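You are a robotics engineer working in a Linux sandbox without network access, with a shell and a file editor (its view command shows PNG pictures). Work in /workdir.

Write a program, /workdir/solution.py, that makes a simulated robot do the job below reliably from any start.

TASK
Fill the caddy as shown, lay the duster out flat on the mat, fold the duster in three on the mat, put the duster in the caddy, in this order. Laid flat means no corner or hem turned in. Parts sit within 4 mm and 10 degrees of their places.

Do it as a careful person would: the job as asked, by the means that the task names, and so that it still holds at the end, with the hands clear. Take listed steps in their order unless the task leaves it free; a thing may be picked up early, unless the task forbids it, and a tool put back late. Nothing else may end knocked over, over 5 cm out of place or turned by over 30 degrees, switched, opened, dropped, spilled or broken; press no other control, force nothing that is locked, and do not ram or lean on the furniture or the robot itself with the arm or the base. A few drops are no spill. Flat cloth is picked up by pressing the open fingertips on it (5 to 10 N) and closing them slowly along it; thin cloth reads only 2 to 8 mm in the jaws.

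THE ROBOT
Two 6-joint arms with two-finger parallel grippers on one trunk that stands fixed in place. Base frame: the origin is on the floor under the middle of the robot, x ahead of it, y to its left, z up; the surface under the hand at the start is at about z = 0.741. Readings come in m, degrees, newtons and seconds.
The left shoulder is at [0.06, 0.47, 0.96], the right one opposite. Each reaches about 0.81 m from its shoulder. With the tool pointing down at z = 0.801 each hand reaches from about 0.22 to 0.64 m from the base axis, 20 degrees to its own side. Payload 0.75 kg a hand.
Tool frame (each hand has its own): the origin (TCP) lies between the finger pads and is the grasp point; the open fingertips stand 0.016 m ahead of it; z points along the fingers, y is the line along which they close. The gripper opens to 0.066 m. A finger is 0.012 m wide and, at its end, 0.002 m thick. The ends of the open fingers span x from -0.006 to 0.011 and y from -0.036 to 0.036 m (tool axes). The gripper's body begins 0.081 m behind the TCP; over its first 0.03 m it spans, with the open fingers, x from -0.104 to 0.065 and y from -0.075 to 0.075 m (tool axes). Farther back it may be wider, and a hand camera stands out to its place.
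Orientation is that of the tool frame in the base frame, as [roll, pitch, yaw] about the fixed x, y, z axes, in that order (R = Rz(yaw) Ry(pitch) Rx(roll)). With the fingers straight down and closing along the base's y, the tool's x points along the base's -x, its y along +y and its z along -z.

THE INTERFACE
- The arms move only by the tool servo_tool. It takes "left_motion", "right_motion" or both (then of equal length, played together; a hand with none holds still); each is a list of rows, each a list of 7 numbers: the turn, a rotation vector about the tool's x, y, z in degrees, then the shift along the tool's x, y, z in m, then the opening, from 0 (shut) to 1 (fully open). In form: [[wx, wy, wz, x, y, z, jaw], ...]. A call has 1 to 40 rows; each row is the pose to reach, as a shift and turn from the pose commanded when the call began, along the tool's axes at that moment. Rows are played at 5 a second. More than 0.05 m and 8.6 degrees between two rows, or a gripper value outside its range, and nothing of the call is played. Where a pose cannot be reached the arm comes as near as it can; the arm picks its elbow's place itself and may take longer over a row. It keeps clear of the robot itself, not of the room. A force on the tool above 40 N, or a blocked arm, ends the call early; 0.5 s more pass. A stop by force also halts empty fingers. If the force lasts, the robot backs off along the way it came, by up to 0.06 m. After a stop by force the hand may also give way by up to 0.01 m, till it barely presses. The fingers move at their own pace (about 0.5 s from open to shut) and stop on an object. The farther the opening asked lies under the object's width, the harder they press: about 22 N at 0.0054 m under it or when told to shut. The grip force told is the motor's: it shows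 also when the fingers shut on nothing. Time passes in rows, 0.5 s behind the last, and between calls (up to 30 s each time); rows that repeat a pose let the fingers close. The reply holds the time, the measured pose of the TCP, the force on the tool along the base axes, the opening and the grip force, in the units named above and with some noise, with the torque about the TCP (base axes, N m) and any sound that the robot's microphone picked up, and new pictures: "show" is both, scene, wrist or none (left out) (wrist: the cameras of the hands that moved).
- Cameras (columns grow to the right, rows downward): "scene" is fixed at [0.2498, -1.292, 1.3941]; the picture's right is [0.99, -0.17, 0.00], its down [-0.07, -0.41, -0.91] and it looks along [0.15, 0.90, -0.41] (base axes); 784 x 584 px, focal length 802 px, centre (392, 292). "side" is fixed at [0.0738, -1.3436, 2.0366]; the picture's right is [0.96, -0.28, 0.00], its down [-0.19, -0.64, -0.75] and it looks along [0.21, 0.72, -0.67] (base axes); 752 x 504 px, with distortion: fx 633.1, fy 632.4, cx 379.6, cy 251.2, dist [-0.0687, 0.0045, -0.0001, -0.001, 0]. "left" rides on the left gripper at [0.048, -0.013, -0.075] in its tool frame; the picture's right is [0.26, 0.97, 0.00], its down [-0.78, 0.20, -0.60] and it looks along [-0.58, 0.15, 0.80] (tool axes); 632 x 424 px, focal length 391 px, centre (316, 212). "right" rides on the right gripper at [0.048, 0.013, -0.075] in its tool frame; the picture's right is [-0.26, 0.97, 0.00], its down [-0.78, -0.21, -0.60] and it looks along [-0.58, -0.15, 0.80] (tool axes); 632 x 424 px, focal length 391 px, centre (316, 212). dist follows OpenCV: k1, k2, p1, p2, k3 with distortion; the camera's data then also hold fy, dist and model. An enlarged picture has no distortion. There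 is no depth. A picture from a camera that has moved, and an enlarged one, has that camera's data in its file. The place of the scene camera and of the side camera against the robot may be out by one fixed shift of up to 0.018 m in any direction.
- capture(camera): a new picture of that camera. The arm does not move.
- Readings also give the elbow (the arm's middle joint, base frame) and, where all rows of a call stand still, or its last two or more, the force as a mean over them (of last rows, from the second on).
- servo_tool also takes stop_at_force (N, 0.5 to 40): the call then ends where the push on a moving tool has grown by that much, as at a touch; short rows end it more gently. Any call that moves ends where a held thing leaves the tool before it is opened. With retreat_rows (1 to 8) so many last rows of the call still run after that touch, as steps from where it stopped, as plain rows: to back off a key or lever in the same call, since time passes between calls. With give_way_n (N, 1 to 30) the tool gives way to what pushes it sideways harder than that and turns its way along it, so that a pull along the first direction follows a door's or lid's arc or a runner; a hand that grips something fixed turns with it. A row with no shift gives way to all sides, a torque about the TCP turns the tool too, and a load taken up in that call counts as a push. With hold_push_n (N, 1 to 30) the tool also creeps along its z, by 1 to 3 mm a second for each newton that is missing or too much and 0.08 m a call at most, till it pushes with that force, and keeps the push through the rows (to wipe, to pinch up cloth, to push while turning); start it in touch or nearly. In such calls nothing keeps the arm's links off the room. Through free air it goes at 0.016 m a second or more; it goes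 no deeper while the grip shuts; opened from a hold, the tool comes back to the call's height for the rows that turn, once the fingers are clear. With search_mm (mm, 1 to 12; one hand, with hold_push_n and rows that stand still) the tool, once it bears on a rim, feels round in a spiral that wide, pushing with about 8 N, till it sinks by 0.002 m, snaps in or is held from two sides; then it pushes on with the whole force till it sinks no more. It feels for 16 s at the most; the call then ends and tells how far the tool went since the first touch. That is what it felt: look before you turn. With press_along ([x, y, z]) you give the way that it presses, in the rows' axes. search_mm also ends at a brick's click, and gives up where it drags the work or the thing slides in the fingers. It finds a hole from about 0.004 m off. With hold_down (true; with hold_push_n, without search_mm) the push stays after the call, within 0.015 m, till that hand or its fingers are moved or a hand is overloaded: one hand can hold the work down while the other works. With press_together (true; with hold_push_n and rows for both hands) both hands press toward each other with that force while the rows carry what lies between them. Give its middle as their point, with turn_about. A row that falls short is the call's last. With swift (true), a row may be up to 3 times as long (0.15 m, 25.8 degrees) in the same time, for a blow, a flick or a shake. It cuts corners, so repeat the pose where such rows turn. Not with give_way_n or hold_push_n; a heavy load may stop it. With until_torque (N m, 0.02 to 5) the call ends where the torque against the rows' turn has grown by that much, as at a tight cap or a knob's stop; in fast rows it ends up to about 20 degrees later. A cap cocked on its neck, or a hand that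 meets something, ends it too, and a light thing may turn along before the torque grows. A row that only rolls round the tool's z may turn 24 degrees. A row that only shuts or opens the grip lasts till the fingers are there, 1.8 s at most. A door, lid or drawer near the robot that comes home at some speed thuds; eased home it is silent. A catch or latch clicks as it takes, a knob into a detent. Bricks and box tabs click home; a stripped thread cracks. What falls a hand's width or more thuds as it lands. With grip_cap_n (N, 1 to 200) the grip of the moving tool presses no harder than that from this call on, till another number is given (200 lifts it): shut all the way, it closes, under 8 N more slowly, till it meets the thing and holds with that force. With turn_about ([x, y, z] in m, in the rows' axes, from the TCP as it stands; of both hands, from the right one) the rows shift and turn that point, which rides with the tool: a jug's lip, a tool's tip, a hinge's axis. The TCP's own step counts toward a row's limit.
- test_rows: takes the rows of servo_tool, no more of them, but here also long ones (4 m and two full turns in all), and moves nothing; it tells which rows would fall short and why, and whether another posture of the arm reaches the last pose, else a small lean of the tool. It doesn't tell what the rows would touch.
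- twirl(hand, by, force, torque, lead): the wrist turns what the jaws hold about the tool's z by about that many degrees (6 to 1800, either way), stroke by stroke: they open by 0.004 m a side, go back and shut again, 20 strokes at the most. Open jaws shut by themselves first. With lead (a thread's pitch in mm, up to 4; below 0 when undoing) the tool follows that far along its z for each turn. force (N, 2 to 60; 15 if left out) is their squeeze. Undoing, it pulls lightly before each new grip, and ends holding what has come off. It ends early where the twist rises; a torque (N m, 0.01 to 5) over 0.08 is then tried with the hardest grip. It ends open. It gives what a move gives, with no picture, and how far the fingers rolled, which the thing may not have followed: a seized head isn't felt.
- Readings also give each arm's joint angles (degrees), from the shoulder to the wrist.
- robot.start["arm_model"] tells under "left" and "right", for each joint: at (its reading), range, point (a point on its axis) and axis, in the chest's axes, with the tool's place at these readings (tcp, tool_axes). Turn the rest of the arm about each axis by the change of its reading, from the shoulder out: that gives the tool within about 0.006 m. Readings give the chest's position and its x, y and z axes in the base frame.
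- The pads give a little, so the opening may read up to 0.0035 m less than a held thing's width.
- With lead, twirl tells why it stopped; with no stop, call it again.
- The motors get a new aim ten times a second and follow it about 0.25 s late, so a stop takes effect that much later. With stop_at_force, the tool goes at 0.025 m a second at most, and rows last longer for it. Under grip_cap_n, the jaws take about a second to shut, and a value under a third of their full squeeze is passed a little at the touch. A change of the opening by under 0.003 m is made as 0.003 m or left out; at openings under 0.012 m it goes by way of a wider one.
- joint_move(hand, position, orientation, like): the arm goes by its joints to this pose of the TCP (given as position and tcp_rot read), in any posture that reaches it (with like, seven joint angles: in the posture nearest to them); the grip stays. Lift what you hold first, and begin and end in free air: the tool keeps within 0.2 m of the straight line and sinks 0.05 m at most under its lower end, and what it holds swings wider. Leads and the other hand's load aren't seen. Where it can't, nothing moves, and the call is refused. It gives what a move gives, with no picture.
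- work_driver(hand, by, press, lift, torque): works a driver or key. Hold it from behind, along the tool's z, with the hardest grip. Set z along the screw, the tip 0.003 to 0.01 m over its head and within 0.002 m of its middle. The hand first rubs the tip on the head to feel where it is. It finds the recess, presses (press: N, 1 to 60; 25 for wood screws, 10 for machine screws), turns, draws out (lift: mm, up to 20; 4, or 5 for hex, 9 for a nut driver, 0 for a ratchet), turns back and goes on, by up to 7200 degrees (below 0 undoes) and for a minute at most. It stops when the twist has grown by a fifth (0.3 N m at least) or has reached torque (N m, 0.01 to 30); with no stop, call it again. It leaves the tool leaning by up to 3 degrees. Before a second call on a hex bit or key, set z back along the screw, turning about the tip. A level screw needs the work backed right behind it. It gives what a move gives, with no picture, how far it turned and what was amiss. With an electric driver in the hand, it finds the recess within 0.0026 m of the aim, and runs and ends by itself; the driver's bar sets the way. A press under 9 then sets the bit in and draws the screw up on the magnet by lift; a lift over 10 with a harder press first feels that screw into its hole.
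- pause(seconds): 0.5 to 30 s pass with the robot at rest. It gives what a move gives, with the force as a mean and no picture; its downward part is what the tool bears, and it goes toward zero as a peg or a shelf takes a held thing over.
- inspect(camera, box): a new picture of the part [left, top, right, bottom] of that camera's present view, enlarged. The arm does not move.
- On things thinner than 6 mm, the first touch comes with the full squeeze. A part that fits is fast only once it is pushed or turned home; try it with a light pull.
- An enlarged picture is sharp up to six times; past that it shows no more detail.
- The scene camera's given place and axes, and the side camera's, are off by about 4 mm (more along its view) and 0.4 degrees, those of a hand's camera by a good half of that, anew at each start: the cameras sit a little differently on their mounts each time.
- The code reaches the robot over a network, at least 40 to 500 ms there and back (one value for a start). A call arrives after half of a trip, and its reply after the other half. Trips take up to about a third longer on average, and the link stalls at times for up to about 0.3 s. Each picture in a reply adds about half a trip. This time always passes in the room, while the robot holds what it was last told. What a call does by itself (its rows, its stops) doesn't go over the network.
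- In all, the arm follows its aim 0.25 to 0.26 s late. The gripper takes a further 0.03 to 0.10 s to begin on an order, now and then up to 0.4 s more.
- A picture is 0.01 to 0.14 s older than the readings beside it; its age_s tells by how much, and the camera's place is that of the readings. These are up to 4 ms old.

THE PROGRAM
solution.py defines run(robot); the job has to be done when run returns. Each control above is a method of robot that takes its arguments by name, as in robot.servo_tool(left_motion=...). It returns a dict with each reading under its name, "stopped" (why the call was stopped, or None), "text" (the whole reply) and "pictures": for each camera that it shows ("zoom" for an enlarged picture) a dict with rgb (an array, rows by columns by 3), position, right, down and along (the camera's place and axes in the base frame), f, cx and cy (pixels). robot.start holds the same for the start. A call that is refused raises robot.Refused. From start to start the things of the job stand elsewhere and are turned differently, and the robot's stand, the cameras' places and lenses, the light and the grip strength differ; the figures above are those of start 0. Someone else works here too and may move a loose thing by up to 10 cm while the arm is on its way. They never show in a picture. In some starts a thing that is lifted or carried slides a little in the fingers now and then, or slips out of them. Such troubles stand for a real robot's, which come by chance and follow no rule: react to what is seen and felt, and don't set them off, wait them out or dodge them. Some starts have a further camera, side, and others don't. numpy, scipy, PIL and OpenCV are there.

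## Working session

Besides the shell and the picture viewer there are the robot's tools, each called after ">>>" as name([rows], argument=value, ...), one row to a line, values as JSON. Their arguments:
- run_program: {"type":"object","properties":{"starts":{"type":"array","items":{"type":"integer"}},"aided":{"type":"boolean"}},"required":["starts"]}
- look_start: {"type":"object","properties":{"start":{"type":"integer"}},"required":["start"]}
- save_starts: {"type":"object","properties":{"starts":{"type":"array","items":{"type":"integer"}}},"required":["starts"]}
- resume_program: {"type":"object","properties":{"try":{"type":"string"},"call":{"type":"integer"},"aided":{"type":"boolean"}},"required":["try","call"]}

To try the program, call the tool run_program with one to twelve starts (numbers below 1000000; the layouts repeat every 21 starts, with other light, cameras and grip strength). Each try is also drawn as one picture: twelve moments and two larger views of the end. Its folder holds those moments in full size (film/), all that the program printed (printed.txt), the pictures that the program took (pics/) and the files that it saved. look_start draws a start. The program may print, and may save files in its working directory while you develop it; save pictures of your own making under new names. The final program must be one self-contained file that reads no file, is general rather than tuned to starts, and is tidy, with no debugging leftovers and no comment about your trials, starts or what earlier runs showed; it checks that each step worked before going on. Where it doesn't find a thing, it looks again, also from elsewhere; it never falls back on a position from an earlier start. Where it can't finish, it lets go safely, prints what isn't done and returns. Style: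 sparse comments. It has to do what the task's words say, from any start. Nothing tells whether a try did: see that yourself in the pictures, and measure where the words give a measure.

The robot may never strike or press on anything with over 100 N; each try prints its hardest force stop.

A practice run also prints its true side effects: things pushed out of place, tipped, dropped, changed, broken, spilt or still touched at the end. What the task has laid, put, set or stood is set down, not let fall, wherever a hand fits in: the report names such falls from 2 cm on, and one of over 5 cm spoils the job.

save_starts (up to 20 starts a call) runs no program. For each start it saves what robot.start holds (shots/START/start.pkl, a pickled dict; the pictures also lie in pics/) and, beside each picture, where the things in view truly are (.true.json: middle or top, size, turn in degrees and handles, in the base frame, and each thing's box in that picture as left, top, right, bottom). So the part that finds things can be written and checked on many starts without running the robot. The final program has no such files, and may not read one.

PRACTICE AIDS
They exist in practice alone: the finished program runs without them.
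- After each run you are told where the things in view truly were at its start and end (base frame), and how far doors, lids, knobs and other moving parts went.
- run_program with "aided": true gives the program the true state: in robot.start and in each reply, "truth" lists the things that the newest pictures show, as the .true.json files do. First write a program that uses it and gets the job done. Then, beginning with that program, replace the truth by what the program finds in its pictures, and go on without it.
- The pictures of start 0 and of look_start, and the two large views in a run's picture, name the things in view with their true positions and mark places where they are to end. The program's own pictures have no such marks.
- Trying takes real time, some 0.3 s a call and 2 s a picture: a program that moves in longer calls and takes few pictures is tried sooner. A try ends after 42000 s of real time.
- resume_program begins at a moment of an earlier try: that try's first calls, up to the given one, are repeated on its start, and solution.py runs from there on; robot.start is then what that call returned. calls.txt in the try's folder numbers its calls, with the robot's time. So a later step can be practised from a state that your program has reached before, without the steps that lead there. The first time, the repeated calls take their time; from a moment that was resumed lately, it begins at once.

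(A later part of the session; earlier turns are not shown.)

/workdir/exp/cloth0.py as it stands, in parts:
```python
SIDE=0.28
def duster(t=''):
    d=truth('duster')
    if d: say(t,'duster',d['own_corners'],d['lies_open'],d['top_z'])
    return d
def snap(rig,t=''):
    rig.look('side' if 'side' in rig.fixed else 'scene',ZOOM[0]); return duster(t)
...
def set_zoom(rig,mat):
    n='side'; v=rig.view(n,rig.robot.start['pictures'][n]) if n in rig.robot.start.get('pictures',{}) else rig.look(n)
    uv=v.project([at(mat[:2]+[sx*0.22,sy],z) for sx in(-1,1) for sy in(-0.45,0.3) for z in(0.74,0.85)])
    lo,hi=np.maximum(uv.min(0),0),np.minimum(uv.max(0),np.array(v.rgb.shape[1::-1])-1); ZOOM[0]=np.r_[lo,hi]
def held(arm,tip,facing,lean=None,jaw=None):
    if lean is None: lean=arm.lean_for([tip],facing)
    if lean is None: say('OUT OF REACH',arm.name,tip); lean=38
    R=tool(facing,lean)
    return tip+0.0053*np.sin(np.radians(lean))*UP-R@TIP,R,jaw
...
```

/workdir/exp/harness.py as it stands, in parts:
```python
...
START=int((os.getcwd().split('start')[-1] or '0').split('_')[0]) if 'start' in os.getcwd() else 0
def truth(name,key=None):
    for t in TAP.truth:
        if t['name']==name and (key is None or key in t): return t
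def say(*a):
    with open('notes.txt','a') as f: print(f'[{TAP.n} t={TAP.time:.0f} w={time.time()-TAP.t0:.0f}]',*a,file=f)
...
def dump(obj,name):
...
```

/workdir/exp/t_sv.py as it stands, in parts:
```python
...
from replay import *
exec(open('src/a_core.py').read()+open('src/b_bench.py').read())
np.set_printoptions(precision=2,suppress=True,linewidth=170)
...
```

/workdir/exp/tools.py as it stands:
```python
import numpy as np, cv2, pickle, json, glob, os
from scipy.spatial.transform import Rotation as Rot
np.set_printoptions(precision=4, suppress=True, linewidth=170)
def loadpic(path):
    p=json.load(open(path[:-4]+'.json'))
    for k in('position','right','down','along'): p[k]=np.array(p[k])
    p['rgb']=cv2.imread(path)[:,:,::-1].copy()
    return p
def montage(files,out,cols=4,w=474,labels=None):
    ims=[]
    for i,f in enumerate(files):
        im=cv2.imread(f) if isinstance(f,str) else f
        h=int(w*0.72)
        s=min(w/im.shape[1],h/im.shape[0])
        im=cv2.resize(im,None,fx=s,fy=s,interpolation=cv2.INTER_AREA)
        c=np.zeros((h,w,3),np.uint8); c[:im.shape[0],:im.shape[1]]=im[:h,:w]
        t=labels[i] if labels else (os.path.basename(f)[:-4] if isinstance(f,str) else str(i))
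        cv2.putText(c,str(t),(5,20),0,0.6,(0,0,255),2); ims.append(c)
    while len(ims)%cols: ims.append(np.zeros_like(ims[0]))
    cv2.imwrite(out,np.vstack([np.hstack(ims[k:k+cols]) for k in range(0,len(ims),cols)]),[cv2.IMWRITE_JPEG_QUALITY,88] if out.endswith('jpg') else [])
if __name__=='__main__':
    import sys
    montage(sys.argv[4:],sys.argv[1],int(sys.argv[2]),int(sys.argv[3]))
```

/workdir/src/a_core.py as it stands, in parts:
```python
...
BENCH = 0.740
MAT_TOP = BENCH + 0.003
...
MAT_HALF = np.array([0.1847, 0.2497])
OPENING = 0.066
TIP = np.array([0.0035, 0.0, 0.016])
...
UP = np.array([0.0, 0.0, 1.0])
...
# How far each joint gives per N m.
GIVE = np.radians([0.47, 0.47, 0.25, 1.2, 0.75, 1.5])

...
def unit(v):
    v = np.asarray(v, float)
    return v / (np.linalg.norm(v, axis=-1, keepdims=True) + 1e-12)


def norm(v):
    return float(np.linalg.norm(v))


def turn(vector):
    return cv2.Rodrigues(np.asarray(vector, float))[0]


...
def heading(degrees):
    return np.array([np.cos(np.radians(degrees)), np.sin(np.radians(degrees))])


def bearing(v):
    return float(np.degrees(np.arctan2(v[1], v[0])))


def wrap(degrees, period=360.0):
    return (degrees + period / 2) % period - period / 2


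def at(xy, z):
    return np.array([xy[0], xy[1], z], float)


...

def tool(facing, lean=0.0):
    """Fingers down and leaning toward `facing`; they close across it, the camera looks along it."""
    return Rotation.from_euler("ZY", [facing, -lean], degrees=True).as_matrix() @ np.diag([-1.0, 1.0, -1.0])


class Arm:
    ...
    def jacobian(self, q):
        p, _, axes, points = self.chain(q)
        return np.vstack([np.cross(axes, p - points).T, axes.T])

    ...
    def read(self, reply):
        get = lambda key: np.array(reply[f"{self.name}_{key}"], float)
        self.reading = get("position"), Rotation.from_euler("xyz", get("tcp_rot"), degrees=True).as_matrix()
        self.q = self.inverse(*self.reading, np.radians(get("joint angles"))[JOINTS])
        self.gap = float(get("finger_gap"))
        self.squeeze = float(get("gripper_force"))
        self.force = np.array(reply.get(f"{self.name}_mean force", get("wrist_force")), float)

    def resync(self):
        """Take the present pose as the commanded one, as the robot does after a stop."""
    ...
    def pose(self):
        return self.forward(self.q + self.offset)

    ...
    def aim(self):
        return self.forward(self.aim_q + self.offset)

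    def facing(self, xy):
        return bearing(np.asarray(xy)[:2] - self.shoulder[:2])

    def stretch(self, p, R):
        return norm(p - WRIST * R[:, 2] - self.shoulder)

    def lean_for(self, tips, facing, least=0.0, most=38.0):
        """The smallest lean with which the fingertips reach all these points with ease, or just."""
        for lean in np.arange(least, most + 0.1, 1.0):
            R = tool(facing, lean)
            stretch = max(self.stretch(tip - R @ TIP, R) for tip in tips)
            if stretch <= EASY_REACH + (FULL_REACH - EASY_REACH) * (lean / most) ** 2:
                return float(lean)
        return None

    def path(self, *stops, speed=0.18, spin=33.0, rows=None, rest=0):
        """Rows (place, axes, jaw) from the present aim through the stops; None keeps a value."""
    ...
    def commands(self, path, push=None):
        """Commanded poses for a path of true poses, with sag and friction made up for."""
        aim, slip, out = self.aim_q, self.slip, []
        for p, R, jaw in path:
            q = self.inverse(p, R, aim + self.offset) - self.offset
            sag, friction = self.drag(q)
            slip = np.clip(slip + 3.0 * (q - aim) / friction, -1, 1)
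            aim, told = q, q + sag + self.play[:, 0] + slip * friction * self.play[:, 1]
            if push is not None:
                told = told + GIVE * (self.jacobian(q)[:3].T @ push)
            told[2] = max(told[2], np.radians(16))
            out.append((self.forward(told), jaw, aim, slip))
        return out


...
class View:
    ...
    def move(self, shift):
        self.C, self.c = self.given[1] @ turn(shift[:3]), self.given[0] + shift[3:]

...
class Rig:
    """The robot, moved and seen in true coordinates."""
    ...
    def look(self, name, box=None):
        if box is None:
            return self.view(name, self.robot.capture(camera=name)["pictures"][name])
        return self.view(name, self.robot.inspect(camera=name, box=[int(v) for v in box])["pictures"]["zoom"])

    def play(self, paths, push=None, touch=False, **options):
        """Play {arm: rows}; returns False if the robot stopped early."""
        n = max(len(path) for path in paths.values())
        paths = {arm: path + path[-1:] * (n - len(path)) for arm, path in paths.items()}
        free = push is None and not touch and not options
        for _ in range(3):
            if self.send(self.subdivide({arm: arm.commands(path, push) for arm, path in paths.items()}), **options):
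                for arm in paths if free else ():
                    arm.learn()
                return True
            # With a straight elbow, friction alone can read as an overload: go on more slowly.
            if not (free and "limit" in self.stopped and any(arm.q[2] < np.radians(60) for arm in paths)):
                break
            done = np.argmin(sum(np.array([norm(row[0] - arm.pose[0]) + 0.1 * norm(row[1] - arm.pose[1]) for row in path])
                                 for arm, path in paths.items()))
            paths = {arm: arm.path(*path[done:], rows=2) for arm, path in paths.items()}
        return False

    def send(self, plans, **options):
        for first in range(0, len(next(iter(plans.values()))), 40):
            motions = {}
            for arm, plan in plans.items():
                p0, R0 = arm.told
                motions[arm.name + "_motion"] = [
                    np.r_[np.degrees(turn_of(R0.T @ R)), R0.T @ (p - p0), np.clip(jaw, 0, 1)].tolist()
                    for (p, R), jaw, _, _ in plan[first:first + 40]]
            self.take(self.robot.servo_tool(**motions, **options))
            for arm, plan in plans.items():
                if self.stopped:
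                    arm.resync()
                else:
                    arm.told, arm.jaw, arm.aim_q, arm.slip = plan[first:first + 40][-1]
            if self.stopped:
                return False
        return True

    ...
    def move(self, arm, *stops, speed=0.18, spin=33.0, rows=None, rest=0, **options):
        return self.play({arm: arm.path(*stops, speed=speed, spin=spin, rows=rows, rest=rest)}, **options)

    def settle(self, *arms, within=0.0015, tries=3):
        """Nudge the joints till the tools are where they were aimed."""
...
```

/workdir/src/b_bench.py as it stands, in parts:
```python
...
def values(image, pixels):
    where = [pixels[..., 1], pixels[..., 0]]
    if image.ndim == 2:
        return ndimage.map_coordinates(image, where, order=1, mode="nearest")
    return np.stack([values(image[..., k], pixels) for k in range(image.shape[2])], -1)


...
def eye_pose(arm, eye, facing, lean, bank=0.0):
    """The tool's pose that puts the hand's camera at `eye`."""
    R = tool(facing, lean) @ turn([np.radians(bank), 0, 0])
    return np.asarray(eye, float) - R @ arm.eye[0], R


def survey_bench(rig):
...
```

```bash
cd /workdir; for d in runs/008*; do echo $d; cut -c1-170 $d/notes.txt; done
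```

```text
runs/008_start0
[19 t=19 w=61] start duster [[0.45, 0.453, 0.74], [0.44, 0.173, 0.744], [0.722, 0.158, 0.741], [0.733, 0.436, 0.743]] 1.0 0.756
[24 t=26 w=77] over left p [0.4677 0.1887 0.7746] err [-0.5  1.  -1.4] [ 0.2  0.2 -0. ] F [-2.   1.1 -8.3] gap 0.0301 0.0
[25 t=27 w=83] down left p [0.4689 0.1885 0.7607] err [0.7 0.8 2.7] [ 0.1 -0.  -0.2] F [-5.   3.5 22.9] gap 0.0301 0.3
[26 t=29 w=99] STOPPED stopped in row 1 (left hand): the held thing left the tool; the commanded pose is now the measured one
[26 t=29 w=99] shut left p [0.4696 0.1869 0.7605] err [0. 0. 0.] [0. 0. 0.] F [ 5.4 -4.   2.8] gap 0.0154 0.1
[27 t=32 w=115] dragged left p [ 0.4061 -0.0762  0.7696] err [1.  1.3 1.4] [ 0.3 -0.4  0.1] F [-11.8  18.8   5. ] gap 0.0304 0.1
[33 t=37 w=132] dragged duster [[0.438, 0.444, 0.741], [0.439, 0.169, 0.744], [0.718, 0.158, 0.741], [0.722, 0.436, 0.741]] 1.0 0.75
[33 t=37 w=132] checkpoint dragged
[33 t=37 w=132] dict_values([(array([0.4516, 0.4181]), 0.20834737080620086), (array([0.4524, 0.1891]), 0.20834737080620086)])
[33 t=37 w=132] OUT OF REACH right [0.4524 0.1891 0.744 ]
[38 t=46 w=152] over left p [0.4428 0.3974 0.8119] err [-12.3 -20.8  33.9] [-0.6  1.4 -1.9] F [ 2.4 -1.4  4.5] gap 0.0301 0.1
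[38 t=46 w=152] over right p [ 0.3469 -0.066   0.7695] err [122.2 284.4 341.7] [-136.3    8.    -5.6] F [-2.3 31.7 19.7] gap 0.0301 0.1
[41 t=48 w=164] down left p [0.4402 0.3978 0.8116] err [-14.9 -20.3  51.6] [-0.5  2.  -2.1] F [-1.9 -0.2  0.6] gap 0.0301 0.0
[41 t=48 w=164] down right p [ 0.3466 -0.0694  0.7693] err [ -30.4 -103.8  285.9] [-97.8  -3.5   9. ] F [-1.6 20.4 18.2] gap 0.0297 0.1
[42 t=50 w=169] shut left p [0.4399 0.3977 0.8116] err [-15.2 -20.4  51.6] [-0.5  2.2 -2.1] F [-1.9  0.9  0.4] gap 0.015 0.0
[42 t=50 w=169] shut right p [ 0.3451 -0.0744  0.7647] err [ 60.1 133.1 185.8] [ 56.2 -22.9  34.5] F [-0.6 19.6 16.8] gap 0.0147 0.0
[43 t=50 w=172] hung left p [0.4384 0.3979 0.8114] err [-103.2  293.  -241.8] [ 3.1 33.5  7.6] F [-1.4  1.  -1.2] gap 0.0 16.8
[43 t=50 w=172] hung right p [ 0.344  -0.0805  0.7589] err [-197.2   24.5 -294.3] [-37.9 -18.6  12.5] F [-2.5 15.4 13.9] gap 0.0 17.4
[44 t=50 w=173] hung duster [[0.438, 0.444, 0.741], [0.439, 0.169, 0.744], [0.718, 0.158, 0.741], [0.722, 0.436, 0.741]] 1.0 0.75
[45 t=52 w=177] STOPPED stopped in row 4 (right hand): the force on the tool passed its limit at 49 N (the readings are from after the stop); the commanded pose is now th
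[46 t=52 w=178] laid duster [[0.438, 0.444, 0.741], [0.439, 0.169, 0.744], [0.718, 0.158, 0.741], [0.722, 0.436, 0.741]] 1.0 0.75
[52 t=58 w=193] spread duster [[0.438, 0.444, 0.741], [0.439, 0.169, 0.744], [0.718, 0.158, 0.741], [0.722, 0.436, 0.741]] 1.0 0.75
[52 t=58 w=193] checkpoint spread
[52 t=58 w=193] end
runs/008_start1
[19 t=18 w=60] start duster [[0.413, 0.481, 0.741], [0.462, 0.261, 0.746], [0.633, 0.311, 0.742], [0.626, 0.48, 0.742]] 0.51 0.786
[24 t=25 w=76] over left p [0.4801 0.2814 0.7747] err [-1.5  0.6 -1.3] [0.3 0.6 0.1] F [-2.1  0.8 -7.4] gap 0.0223 0.2
[25 t=26 w=81] down left p [0.4827 0.2805 0.7574] err [ 1.1 -0.3 -0.6] [-0.   0.1 -0. ] F [ 0.   0.1 15.1] gap 0.0223 0.4
[26 t=28 w=101] shut left p [0.4831 0.2806 0.7573] err [ 1.5 -0.2 -0.7] [-0.  -0.1 -0.1] F [-3.4  1.7 12.6] gap 0.0018 19.7
[27 t=32 w=139] dragged left p [ 0.3568 -0.0758  0.7652] err [ 2.1  3.  -2.7] [ 1.  -0.5 -0.3] F [-7.6 16.7  4.1] gap 0.0018 20.1
[33 t=37 w=155] dragged duster [[0.273, 0.155, 0.749], [0.351, -0.105, 0.744], [0.525, 0.063, 0.744], [0.539, 0.215, 0.746]] 0.78 0.767
[33 t=37 w=155] checkpoint dragged
[33 t=37 w=155] dict_values([(array([0.2919, 0.1366]), 16.699244233993614), (array([ 0.359, -0.087]), 16.699244233993614)])
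[36 t=41 w=165] over left p [0.295  0.1386 0.7772] err [-0.2  1.  -0.8] [ 0.  -0.2  0.1] F [ 1.4 -1.7  4.9] gap 0.0223 0.0
[36 t=41 w=165] over right p [ 0.3629 -0.0864  0.7772] err [ 0.6 -0.4 -0.8] [ 0.1  0.2 -0.4] F [1.  1.7 3.5] gap 0.0225 0.0
[37 t=42 w=170] down left p [0.2936 0.1413 0.7595] err [-1.7  3.6 -0.5] [0.8 0.3 0.2] F [-1.1  3.2 20.6] gap 0.0209 0.0
[37 t=42 w=170] down right p [ 0.3619 -0.0894  0.7589] err [-0.5 -3.4 -1.1] [-0.4  0.5 -0.4] F [ 0.1 -1.  21.1] gap 0.0219 0.1
[38 t=44 w=193] shut left p [0.2944 0.1385 0.7592] err [-0.9  0.9 -0.8] [ 0.2 -0.2  0.3] F [-2.1  4.1 16.5] gap 0.0 12.3
[38 t=44 w=193] shut right p [ 0.3619 -0.0876  0.7592] err [-0.4 -1.6 -0.8] [-0.1  0.3 -0.3] F [ -8.1 -10.2  18.9] gap 0.0092 18.4
[39 t=48 w=221] hung left p [0.4879 0.1111 1.0521] err [-4.6 -1.4 -1. ] [-0.   0.8 -0.4] F [-14.1  13.8  -8.5] gap 0.0 12.0
[39 t=48 w=221] hung right p [ 0.4927 -0.1139  1.0498] err [ 0.2 -1.5 -3.3] [-0.3  0.3 -0.3] F [-13.9 -12.3  -7.4] gap 0.0021 3.3
[40 t=48 w=223] hung duster [[0.497, -0.165, 0.789], [0.495, -0.119, 1.021], [0.54, -0.145, 0.815], [0.488, 0.008, 0.744]] 0.19 1.045
[42 t=52 w=257] laid duster [[0.478, -0.14, 0.743], [0.288, -0.121, 0.749], [0.492, -0.182, 0.744], [0.491, 0.008, 0.744]] 0.34 0.8
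[48 t=56 w=276] spread duster [[0.478, -0.14, 0.744], [0.284, -0.122, 0.753], [0.492, -0.183, 0.744], [0.491, 0.008, 0.744]] 0.34 0.8
[48 t=56 w=276] checkpoint spread
[48 t=56 w=276] end
runs/008_start2
[19 t=20 w=66] start duster [[0.413, 0.481, 0.741], [0.462, 0.26, 0.746], [0.633, 0.311, 0.742], [0.626, 0.48, 0.742]] 0.51 0.786
[22 t=27 w=79] over left p [0.4803 0.2815 0.7751] err [-0.  -1.1 -0.9] [-0.2  0.1 -0. ] F [ 2.8 -2.6  3.5] gap 0.0301 0.0
[23 t=28 w=84] down left p [0.4796 0.2819 0.7587] err [-0.8 -0.8  0.7] [-0.1  0.2 -0.1] F [-2.5  1.4 20.8] gap 0.0304 0.4
[24 t=35 w=150] shut left p [0.4803 0.2818 0.7584] err [-0.1 -0.8  0.4] [-0.1  0.  -0.1] F [-1.7  0.4 19.6] gap 0.003 9.1
[25 t=38 w=181] dragged left p [ 0.3545 -0.0757  0.7655] err [ 1.   3.1 -2.4] [ 0.7 -0.2 -0. ] F [-9.2 19.6  4.5] gap 0.0021 7.0
[31 t=43 w=207] dragged duster [[0.281, 0.16, 0.747], [0.344, -0.098, 0.744], [0.53, 0.009, 0.744], [0.554, 0.19, 0.746]] 0.77 0.78
[31 t=43 w=207] checkpoint dragged
[31 t=43 w=207] dict_values([(array([0.297 , 0.1392]), 13.722297133133534), (array([ 0.3491, -0.0741]), 13.722297133133534)])
[34 t=49 w=218] over left p [0.3011 0.1407 0.7773] err [ 0.7  0.6 -0.7] [-0.  -0.1  0.3] F [ 2.1 -3.1  5.2] gap 0.0297 0.0
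[34 t=49 w=218] over right p [ 0.3514 -0.0729  0.7769] err [-1.1  0.4 -1.1] [ 0.2  0.1 -0.3] F [2.6 3.5 4.8] gap 0.0299 0.1
[35 t=50 w=224] down left p [0.2999 0.1425 0.7614] err [-0.5  2.5  1.4] [0.6 0.1 0.4] F [ 0.4  0.1 23.9] gap 0.0283 0.1
[35 t=50 w=224] down right p [ 0.3503 -0.0755  0.7603] err [-2.2 -2.2  0.3] [-0.4  0.4 -0.3] F [-7.  -8.5 21.8] gap 0.0292 0.0
[36 t=57 w=306] shut left p [0.3006 0.1386 0.7612] err [ 0.2 -1.4  1.2] [-0.2 -0.6  0.4] F [ 0.5 -2.  21. ] gap 0.0071 12.0
[36 t=57 w=306] shut right p [ 0.3501 -0.0716  0.7603] err [-2.3  1.7  0.3] [ 0.1  0.1 -0.1] F [-3.4 -1.3 19.4] gap 0.0016 26.1
[37 t=60 w=342] hung left p [0.4877 0.1008 1.053 ] err [-3.4 -3.7 -0.2] [ 0.1  0.5 -0.1] F [-15.7  16.8  -9.8] gap 0.0016 26.0
[37 t=60 w=342] hung right p [ 0.4898 -0.1062  1.0503] err [-1.3 -1.6 -2.8] [0.  0.5 0.1] F [-16.6 -15.1  -8.5] gap 0.0016 25.6
[38 t=60 w=344] hung duster [[0.493, 0.102, 1.029], [0.495, -0.114, 1.024], [0.535, -0.143, 0.795], [0.493, 0.121, 0.787]] 0.16 1.048
[40 t=65 w=381] laid duster [[0.288, 0.108, 0.743], [0.285, -0.11, 0.746], [0.471, -0.142, 0.745], [0.493, 0.128, 0.746]] 0.74 0.771
[46 t=70 w=399] spread duster [[0.283, 0.119, 0.744], [0.284, -0.123, 0.744], [0.471, -0.142, 0.745], [0.493, 0.128, 0.745]] 0.75 0.771
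[46 t=70 w=399] checkpoint spread
[46 t=70 w=399] end
runs/008_start4
[19 t=24 w=70] start duster [[0.43, 0.59, 0.741], [0.438, 0.312, 0.744], [0.721, 0.32, 0.741], [0.71, 0.599, 0.741]] 1.0 0.744
[22 t=32 w=86] over left p [0.4582 0.3295 0.7775] err [ 0.6 -0.3  1.5] [-0.3 -0.2  0. ] F [ 1.3 -0.8  4.9] gap 0.04 0.0
[23 t=33 w=93] down left p [0.456  0.3297 0.7613] err [-1.6 -0.1  3.3] [0.2 0.4 0. ] F [-8.5  2.7 25.2] gap 0.0397 0.1
[24 t=40 w=163] shut left p [0.4584 0.3298 0.7613] err [ 0.8 -0.   3.3] [ 0.1 -0.2 -0.2] F [-3.1  2.1 23.7] gap 0.0036 5.7
[25 t=45 w=202] dragged left p [ 0.4004 -0.0721  0.7671] err [ 2.   2.3 -1. ] [ 0.6 -0.3 -0.1] F [-11.1  18.4   5.4] gap 0.0018 32.7
[31 t=50 w=229] dragged duster [[0.312, 0.154, 0.744], [0.394, -0.091, 0.744], [0.659, -0.033, 0.744], [0.576, 0.234, 0.744]] 1.0 0.758
[31 t=50 w=229] checkpoint dragged
[31 t=50 w=229] dict_values([(array([0.3315, 0.1308]), 18.50507826098874), (array([ 0.3957, -0.0611]), 18.50507826098874)])
[34 t=57 w=248] STOPPED stopped in row 1 (left hand): the force on the tool passed its limit at 48 N (the readings are from after the stop); the commanded pose is now the
[34 t=57 w=248] over left p [0.3393 0.1297 0.7956] err [0. 0. 0.] [0. 0. 0.] F [-4.7  5.9  1.8] gap 0.0398 0.1
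[34 t=57 w=248] over right p [ 0.3987 -0.0597  0.7772] err [-0.4  0.3 -0.8] [-0.4 -0.2  0.2] F [-3.  -3.9  0.1] gap 0.04 0.0
[35 t=59 w=265] STOPPED stopped in row 4 (left hand): the force on the tool passed its limit at 64 N (the readings are from after the stop); the commanded pose is now the
[35 t=59 w=265] down left p [0.3411 0.1269 0.7956] err [0. 0. 0.] [0. 0. 0.] F [-6.3  7.5  0.7] gap 0.0399 0.2
[35 t=59 w=265] down right p [ 0.3971 -0.0611  0.7614] err [0. 0. 0.] [0. 0. 0.] F [-1.  -1.1  2.9] gap 0.0399 0.0
[36 t=61 w=297] STOPPED stopped in row 4 (right hand): the held thing left the tool; the commanded pose is now the measured one
[36 t=61 w=297] shut left p [0.335  0.1309 0.7618] err [0. 0. 0.] [0. 0. 0.] F [-1.5  2.4  2.7] gap 0.0117 8.4
[36 t=61 w=297] shut right p [ 0.3965 -0.0596  0.7612] err [0. 0. 0.] [0. 0. 0.] F [0.2 1.4 1.8] gap 0.0129 0.1
[37 t=65 w=318] hung left p [0.5333 0.1189 1.0494] err [-2.   0.5 -3.9] [0.2 0.6 0. ] F [-17.3  14.5  -8.7] gap 0.0403 0.0
[37 t=65 w=318] hung right p [ 0.5319 -0.0723  1.0568] err [-1.6 -0.8  3.6] [ 0.3  0.1 -0.3] F [-14.6 -15.8  -7.5] gap 0.0401 0.1
[38 t=65 w=320] hung duster [[0.315, 0.141, 0.744], [0.391, -0.103, 0.746], [0.657, -0.033, 0.744], [0.574, 0.235, 0.744]] 1.0 0.75
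[40 t=70 w=332] laid duster [[0.315, 0.141, 0.744], [0.391, -0.103, 0.746], [0.657, -0.033, 0.744], [0.574, 0.235, 0.744]] 1.0 0.75
[46 t=76 w=348] spread duster [[0.315, 0.141, 0.744], [0.391, -0.103, 0.746], [0.657, -0.033, 0.744], [0.574, 0.235, 0.744]] 1.0 0.75
[46 t=76 w=348] checkpoint spread
[46 t=76 w=348] end
```

```bash
cd /workdir; ls runs/008_start2/pics/*.png | tail -9; python3 exp/tools.py v/m.jpg 3 640 $(ls runs/008_start2/pics/*.png | tail -8) $(ls runs/008_start4/pics/*.png | tail -8 | head -1)
```

```text
runs/008_start2/pics/022_zoom.png
runs/008_start2/pics/035_left.png
runs/008_start2/pics/036_right.png
runs/008_start2/pics/037_zoom.png
runs/008_start2/pics/046_zoom.png
runs/008_start2/pics/049_zoom.png
runs/008_start2/pics/053_left.png
runs/008_start2/pics/054_right.png
runs/008_start2/pics/056_zoom.png
```

View /workdir/v/m.jpg

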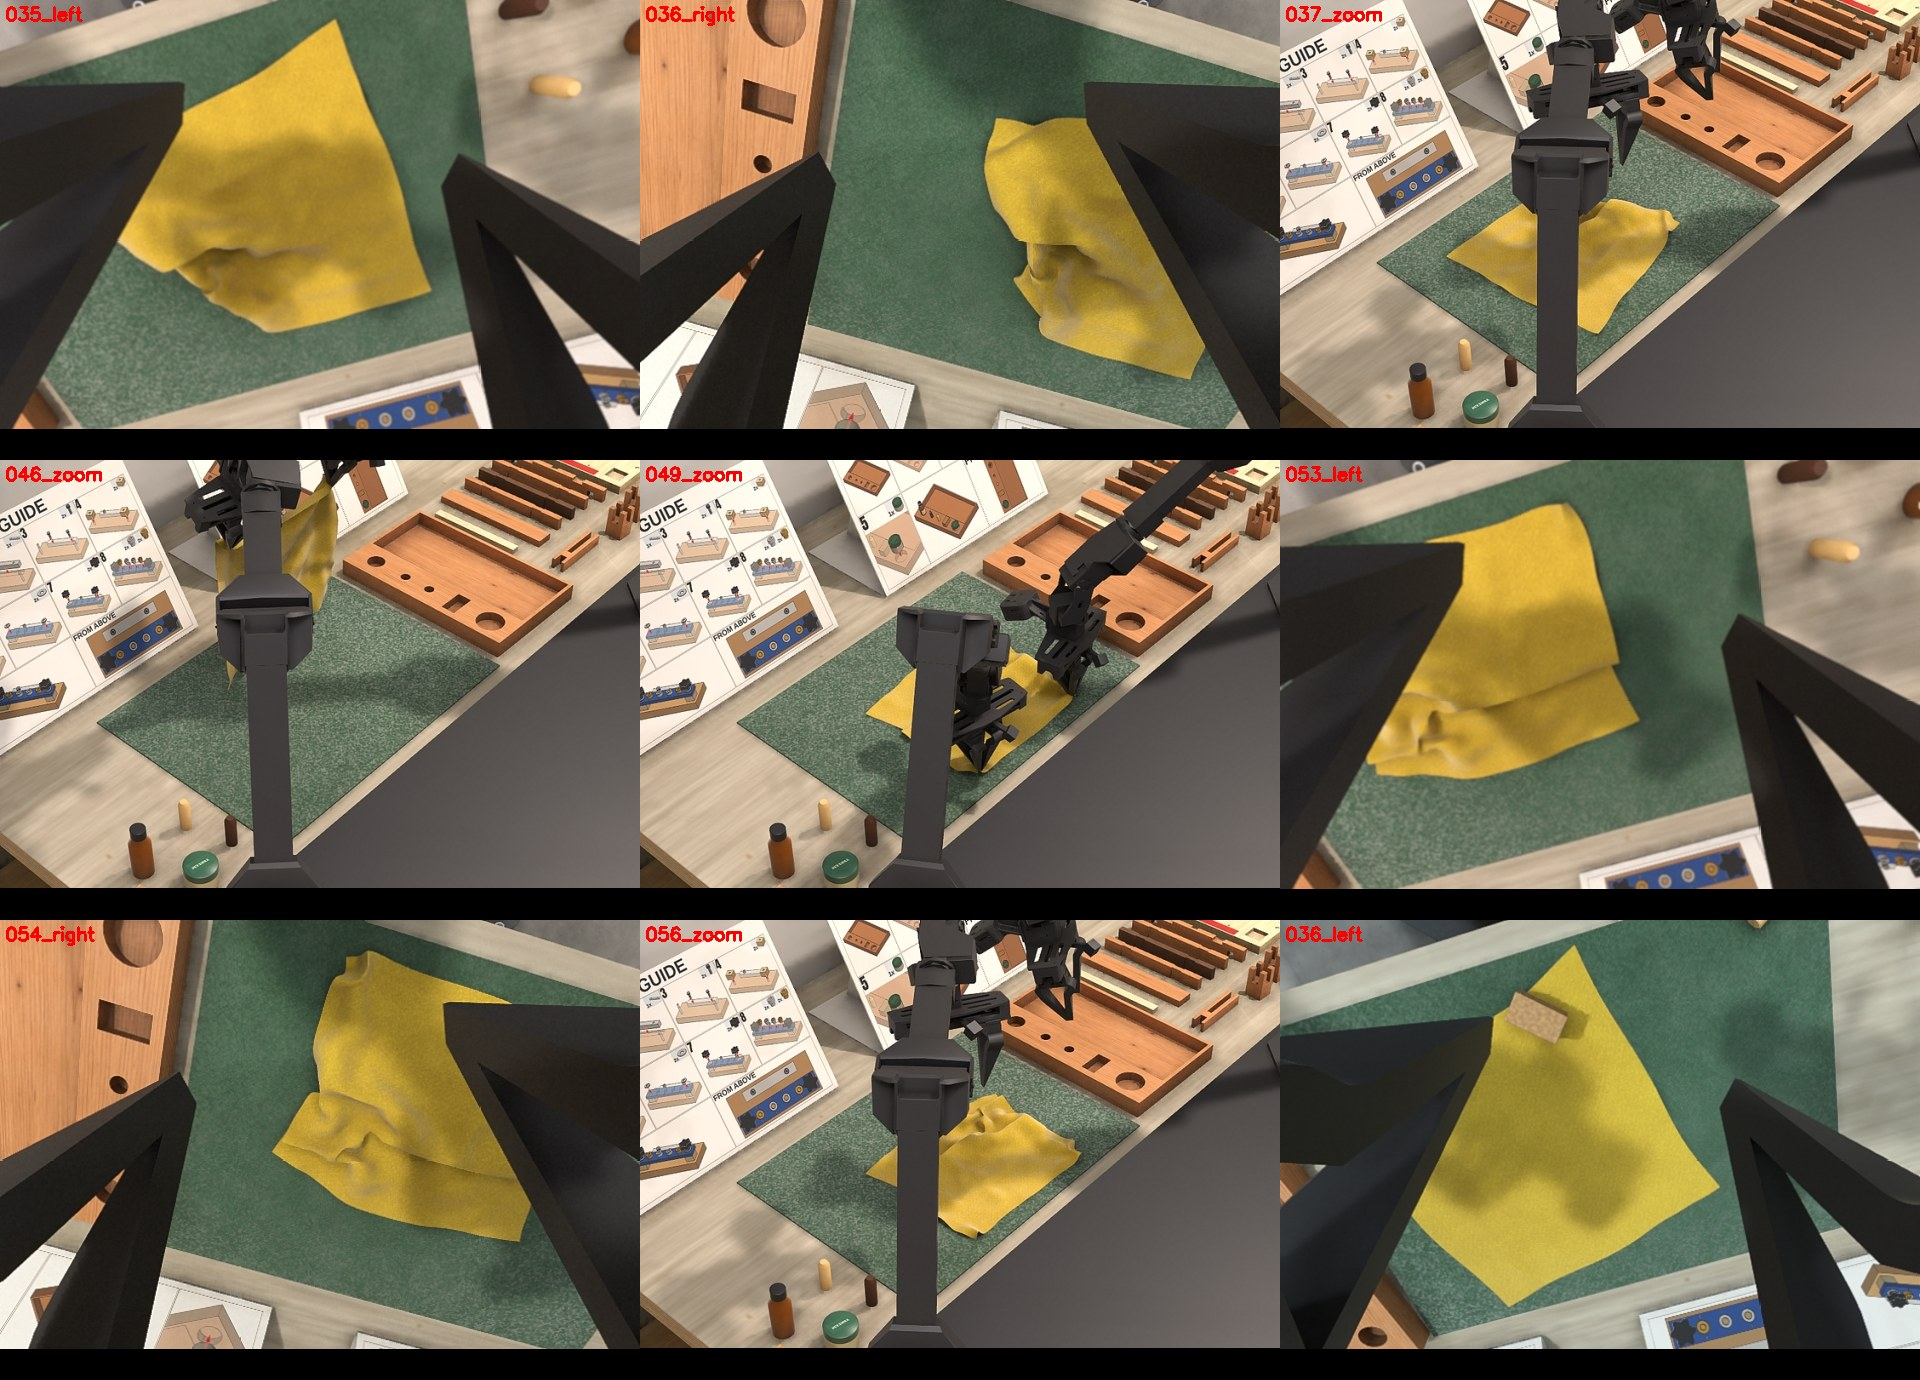

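```bash
cd /workdir; python3 - <<'E'
s=open('src/a_core.py').read()
s=s.replace('GIVE = np.radians([0.47, 0.47, 0.25, 1.2, 0.75, 1.5])','GIVE = np.radians([0.17, 0.17, 0.09, 0.43, 0.27, 0.54])')
s=s.replace('''                if self.stopped:
                    arm.resync()
                else:
                    arm.told, arm.jaw, arm.aim_q, arm.slip = plan[first:first + 40][-1]
''','''                arm.told, arm.jaw, arm.aim_q, arm.slip = plan[first:first + 40][-1]
                if self.stopped:
                    arm.resync()
''')
s=s.replace('''told = told + GIVE * (self.jacobian(q)[:3].T @ push)''','''told = told + GIVE * (self.jacobian(q)[:3].T @ (-push * UP))''')
s=s.replace('''            if push is not None:
''','''            if push:
''')
s=s.replace('''        free = push is None and not touch and not options
''','''        free = push is None and not touch and not options
        push = push or {}
''').replace('arm.commands(path, push) for','arm.commands(path, push.get(arm)) for')
s=s.replace('''def tool(facing, lean=0.0):
    """Fingers down and leaning toward `facing`; they close across it, the camera looks along it."""
    return Rotation.from_euler("ZY", [facing, -lean], degrees=True).as_matrix() @ np.diag([-1.0, 1.0, -1.0])
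''','''def tool(facing, lean=0.0, toward=None):
    """Fingers down, closing across `facing`, along which the camera looks; they lean that way, or `toward`."""
    toward = facing if toward is None else toward
    return Rotation.from_euler("ZYZ", [toward, -lean, facing - toward], degrees=True).as_matrix() @ np.diag([-1.0, 1.0, -1.0])
''')
s=s.replace('def lean_for(self, tips, facing, least=0.0, most=38.0):','def lean_for(self, tips, facing, toward=None, least=0.0, most=38.0):').replace('            R = tool(facing, lean)\n            stretch','            R = tool(facing, lean, toward)\n            stretch')
open('src/a_core.py','w').write(s)
s=open('exp/cloth0.py').read()
a=s.index('def held(');
s=s[:a]+'''def held(arm,tip,R,jaw=None):
    return tip+0.0053*abs(R[2,0])*UP-R@TIP,R,jaw
def lean(arm,tips,f,toward=None):
    l=arm.lean_for(tips,f,toward)
    if l is None: say('OUT OF REACH',arm.name,tips[0]); l=38
    return l
def press(rig,spots,width,force=6.5,z=MAT_TOP+0.002,over=0.05,also={}):
    j=width/OPENING; P={a:held(a,at(xy,z),tool(f,lean(a,[at(xy,z),at(xy,z+over)]+also.get(a,[]),f))) for a,(xy,f) in spots.items()}
    rig.play({a:a.path((p+over*UP,R,j)) for a,(p,R,_) in P.items()})
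    rig.play({a:a.path((p+0.015*UP,),speed=0.08) for a,(p,R,_) in P.items()}); rig.settle(*P,within=0.003,tries=2)
    push={a:force for a in P}
    for _ in range(3):
        rig.play({a:a.path((p,),speed=0.05) for a,(p,R,_) in P.items()},push=push)
        miss={a:force+4-a.force[2] for a in P}
        say('press',[(a.name,round(push[a],1),a.force.round(1),((a.pose[0]-a.aim[0])*1e3).round(1)) for a in P])
        if max(map(abs,miss.values()))<2.5: break
        for a in P: push[a]+=miss[a]
    return push
def pinch(rig,spots,width=0.03,rows=2,**kw):
    push=press(rig,spots,width,**kw); j=width/OPENING
    for k in range(2):
        if rig.play({a:[a.aim+(j*(1-k/rows),) for k in range(1,rows+1)] if k==0 else [a.aim+(0.0,)] for a in spots},push=push): break
    say('shut',[(a.name,a.gap,a.squeeze) for a in spots])
def tip_of(a): p,R=a.aim; return p+R@TIP-0.0053*abs(R[2,0])*UP
def track(points,step=0.022,n=None):
    P=np.array(points,float); s=np.r_[0,np.cumsum(np.linalg.norm(np.diff(P,axis=0),axis=1))]
    n=n or max(1,int(np.ceil(s[-1]/step))); t=np.linspace(0,s[-1],n+1)[1:]
    return np.stack([np.interp(t,s,P[:,k]) for k in range(3)],1)
def carry(rig,ways,facing={},step=0.022,**kw):
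    """ways: {arm: tip waypoints}; leans toward the reach as needed"""
    W={a:[tip_of(a)]+[np.array(p,float) for p in w] for a,w in ways.items()}; m=len(next(iter(W.values())))
    T={a:[] for a in W}
    for i in range(m-1):
        n=max(len(track(w[i:i+2],step)) for w in W.values())
        for a,w in W.items(): T[a]+=list(track(w[i:i+2],n=n))
    paths={}
    for a,t in T.items():
        R0=a.aim[1]; k=np.arange(len(t)); tilt=np.cross(-UP,R0[:,2]); l0=np.degrees(np.arcsin(norm(tilt))); 
        flat=turn(-unit(tilt)*np.radians(l0))@R0; f0=bearing(-flat[:2,0]); v0=l0*unit(R0[:2,2])
        F=f0+wrap(facing.get(a,f0)-f0)*(k+1)/len(t)
        need=np.array([lean(a,[p],f,a.facing(p)) for p,f in zip(t,F)]); need=(need[None]-2.5*np.abs(k[:,None]-k[None])).max(1)
        v=v0; rows=[]
        for p,f,l in zip(t,F,need):
            goal=l*heading(a.facing(p))
            if v@heading(a.facing(p))<l: v=v+unit(goal-v)*min(4,norm(goal-v))
            rows.append(held(a,p,tool(f,norm(v),bearing(v)),a.jaw))
        paths[a]=rows
    return rig.play(paths,**kw)
def release(rig,arms,width=0.035,up=0.07,push=None):
    if push: rig.play({a:a.path((None,)) for a in arms},push={a:push for a in arms})
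    rig.play({a:a.path((None,None,width/OPENING)) for a in arms},touch=True,push={a:push for a in arms})
    lift(rig,arms,up)
def lift(rig,arms,up=0.07):
    rig.play({a:a.path((a.aim[0]+up*UP-0.04*at(a.aim[1][:2,2],0),),speed=0.12) for a in arms})
def slide(rig,ways,width=0.015,force=4):
    F={a:a.facing(w[-1]) for a,w in ways.items()}; z=MAT_TOP+0.002
    push=press(rig,{a:(w[0],F[a]) for a,w in ways.items()},width,force,also={a:[at(p,z) for p in w] for a,w in ways.items()})
    rig.play({a:a.path(*[held(a,at(p,z),a.aim[1]) for p in w[1:]],rows=max(2,int(max(norm(v[1]-v[0]) for v in ways.values())/0.012))) for a,w in ways.items()},push=push)
    say('slid',[(a.name,a.force.round(1),((a.pose[0]-a.aim[0])*1e3).round(1)) for a in ways])
    lift(rig,list(ways))
def overview(rig,c,arms=None):
    P={}
    for a in rig.arms:
        u=unit(np.array(c)-a.shoulder[:2]); eye=np.r_[np.array(c)-0.24*u,BENCH+0.46]
        while True:
            tilt=np.degrees(np.arctan2(norm(c-eye[:2]),0.46))
            p,R=eye_pose(a,eye,bearing(u)-a.side*14,tilt-33)
            if a.stretch(p,R)<0.55: break
            eye[:2]-=0.01*u
        P[a]=a.path((p,R,1.0),speed=0.22)
    rig.play(P)
    return [rig.look(a.name) for a in arms or rig.arms]
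'''
open('exp/cloth0.py','w').write(s)
E
cat > exp/e6.py <<'E'
def main(robot):
    V={1:dict(w=0.04,out=0.008,f=0),2:dict(w=0.04,out=-0.006,f=0),3:dict(w=0.06,out=0,f=90),6:dict(w=0.055,out=0.012,f=0)}[START]
    rig=Rig(robot); sv=survey_bench(rig); L,Rr=rig.arms; m=sv.mat; set_zoom(rig,m)
    shift=m[:2]-np.array(truth('mat')['top'][:2]); tray=truth('caddy','top') or [t for t in robot.start['truth'] if t['name']=='caddy' and 'top' in t][0]
    def corners(t):
        overview(rig,mid,[Rr]); return np.array(duster(t)['own_corners'])[:,:2]+shift
    x0=m[0]-MAT_HALF[0]+0.022; yc=np.clip(0,m[1]-0.09,m[1]+0.09); mid=np.array([x0+0.14,yc])
    C=np.array(snap(rig,'start')['own_corners'])[:,:2]+shift; g=C[1]+0.03*unit(C.mean(0)-C[1])
    rig.move(Rr,([0.3,-0.35,1.0],tool(0)))
    pinch(rig,{L:(g,-45)},0.03,z=BENCH+0.002)
    goal=np.array([x0+0.09,max(yc-0.10,-0.08)])
    carry(rig,{L:[at(g,0.765),at(goal,0.765),at(goal,MAT_TOP+0.002)]},step=0.03)
    release(rig,[L],push=2); C=corners('dragged')
    T=mid+0.14*np.array([[-1,1],[-1,-1],[1,-1],[1,1]])
    for n,(i,j) in enumerate([(0,2),(3,1),(0,2)]):
        if n==2 and truth('duster')['lies_open']>0.97 and np.abs(C-T).max()<0.012: break
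        inw=lambda P,k:0.028*unit(unit(P[k-1]-P[k])+unit(P[(k+1)%4]-P[k]))
        slide(rig,{a:[C[k]+inw(C,k),T[k]+0.7*inw(T,k)] for a,k in((L,i),(Rr,j))})
        C=corners('slid'); say(((C-T)*1e3).round(0).tolist())
    dump((rig,sv),'flat')
    w=0.028; inset=0.011
    for far in(True,False):
        (a,b),(c,d)=((C[3],C[2]),(C[0],C[1])) if far else ((C[0],C[1]),(C[3],C[2]))
        if far: e=unit(b-a); n=np.array([-e[1],e[0]]); n*=np.sign(n@(c-a)); base=(c+d)/2
        else: n=-n
        s=w/2+0.01; G={L:a+s*e+inset*n,Rr:b-s*e+inset*n}; f=bearing(-n if far else n)
        pinch(rig,{k:(g,f) for k,g in G.items()},w)
        Lp=SIDE/3-inset; gather={L:0.004*e,Rr:-0.004*e}
        carry(rig,{k:[at(g+gather[k]+n*u*Lp,MAT_TOP+h) for u,h in((0.3,0.35*Lp),(1.0,0.9*Lp),(1.65,0.45*Lp),(1.96,0.009))] for k,g in G.items()},step=0.015)
        say('held',[(a.name,a.gap,a.squeeze) for a in rig.arms]); snap(rig,'over')
        release(rig,rig.arms,0.03,0.05); C2=corners('folded')
    dump((rig,sv),'folded')
    end=np.array([x0+0.14,(C2[1,1]+C2[2,1])/2]); w=V['w']
    g=end+[0,w/2-V['out']] if V['f']==0 else end+[0,0.02]
    rig.move(L,([0.3,0.35,1.0],tool(0)))
    pinch(rig,{Rr:(g,V['f'])},w,force=7.5,z=MAT_TOP+(0.001 if V['out']>0 else 0.005)); rig.look('right')
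    carry(rig,{Rr:[at(g+[0,0.03],0.80),at(g+[0,0.14],0.95),at(g+[0,0.12],1.05)]},step=0.025); say(Rr.gap); snap(rig,'hung'); rig.look('scene')
    c=np.array(tray['top'][:2])+shift; u=heading(tray['yaw']+90)
    carry(rig,{Rr:[at(g+[0,0.05],1.13),at(c+0.08*u,1.13)]},{Rr:V['f']-90+tray['yaw']+90},step=0.025)
    carry(rig,{Rr:[at(c+0.10*u,1.07),at(c+0.15*u,1.03)]},step=0.02); rig.look('scene'); duster('above')
    carry(rig,{Rr:[at(c+0.145*u,1.005),at(c+0.02*u,0.90),at(c-0.115*u,0.775),at(c-0.125*u,0.755)]},step=0.018); rig.look('scene'); duster('laid')
    release(rig,[Rr],w*0.8,0.1); rig.move(Rr,(at(c-0.15*u,1.05),tool(0,-5),1.0)); rig.look('right'); rig.look('scene'); duster('end')
E
cat src/a_core.py src/b_bench.py exp/harness.py exp/cloth0.py exp/e6.py > solution.py; python3 -c "exec(open('solution.py').read())"
```

```text
(no output)
```

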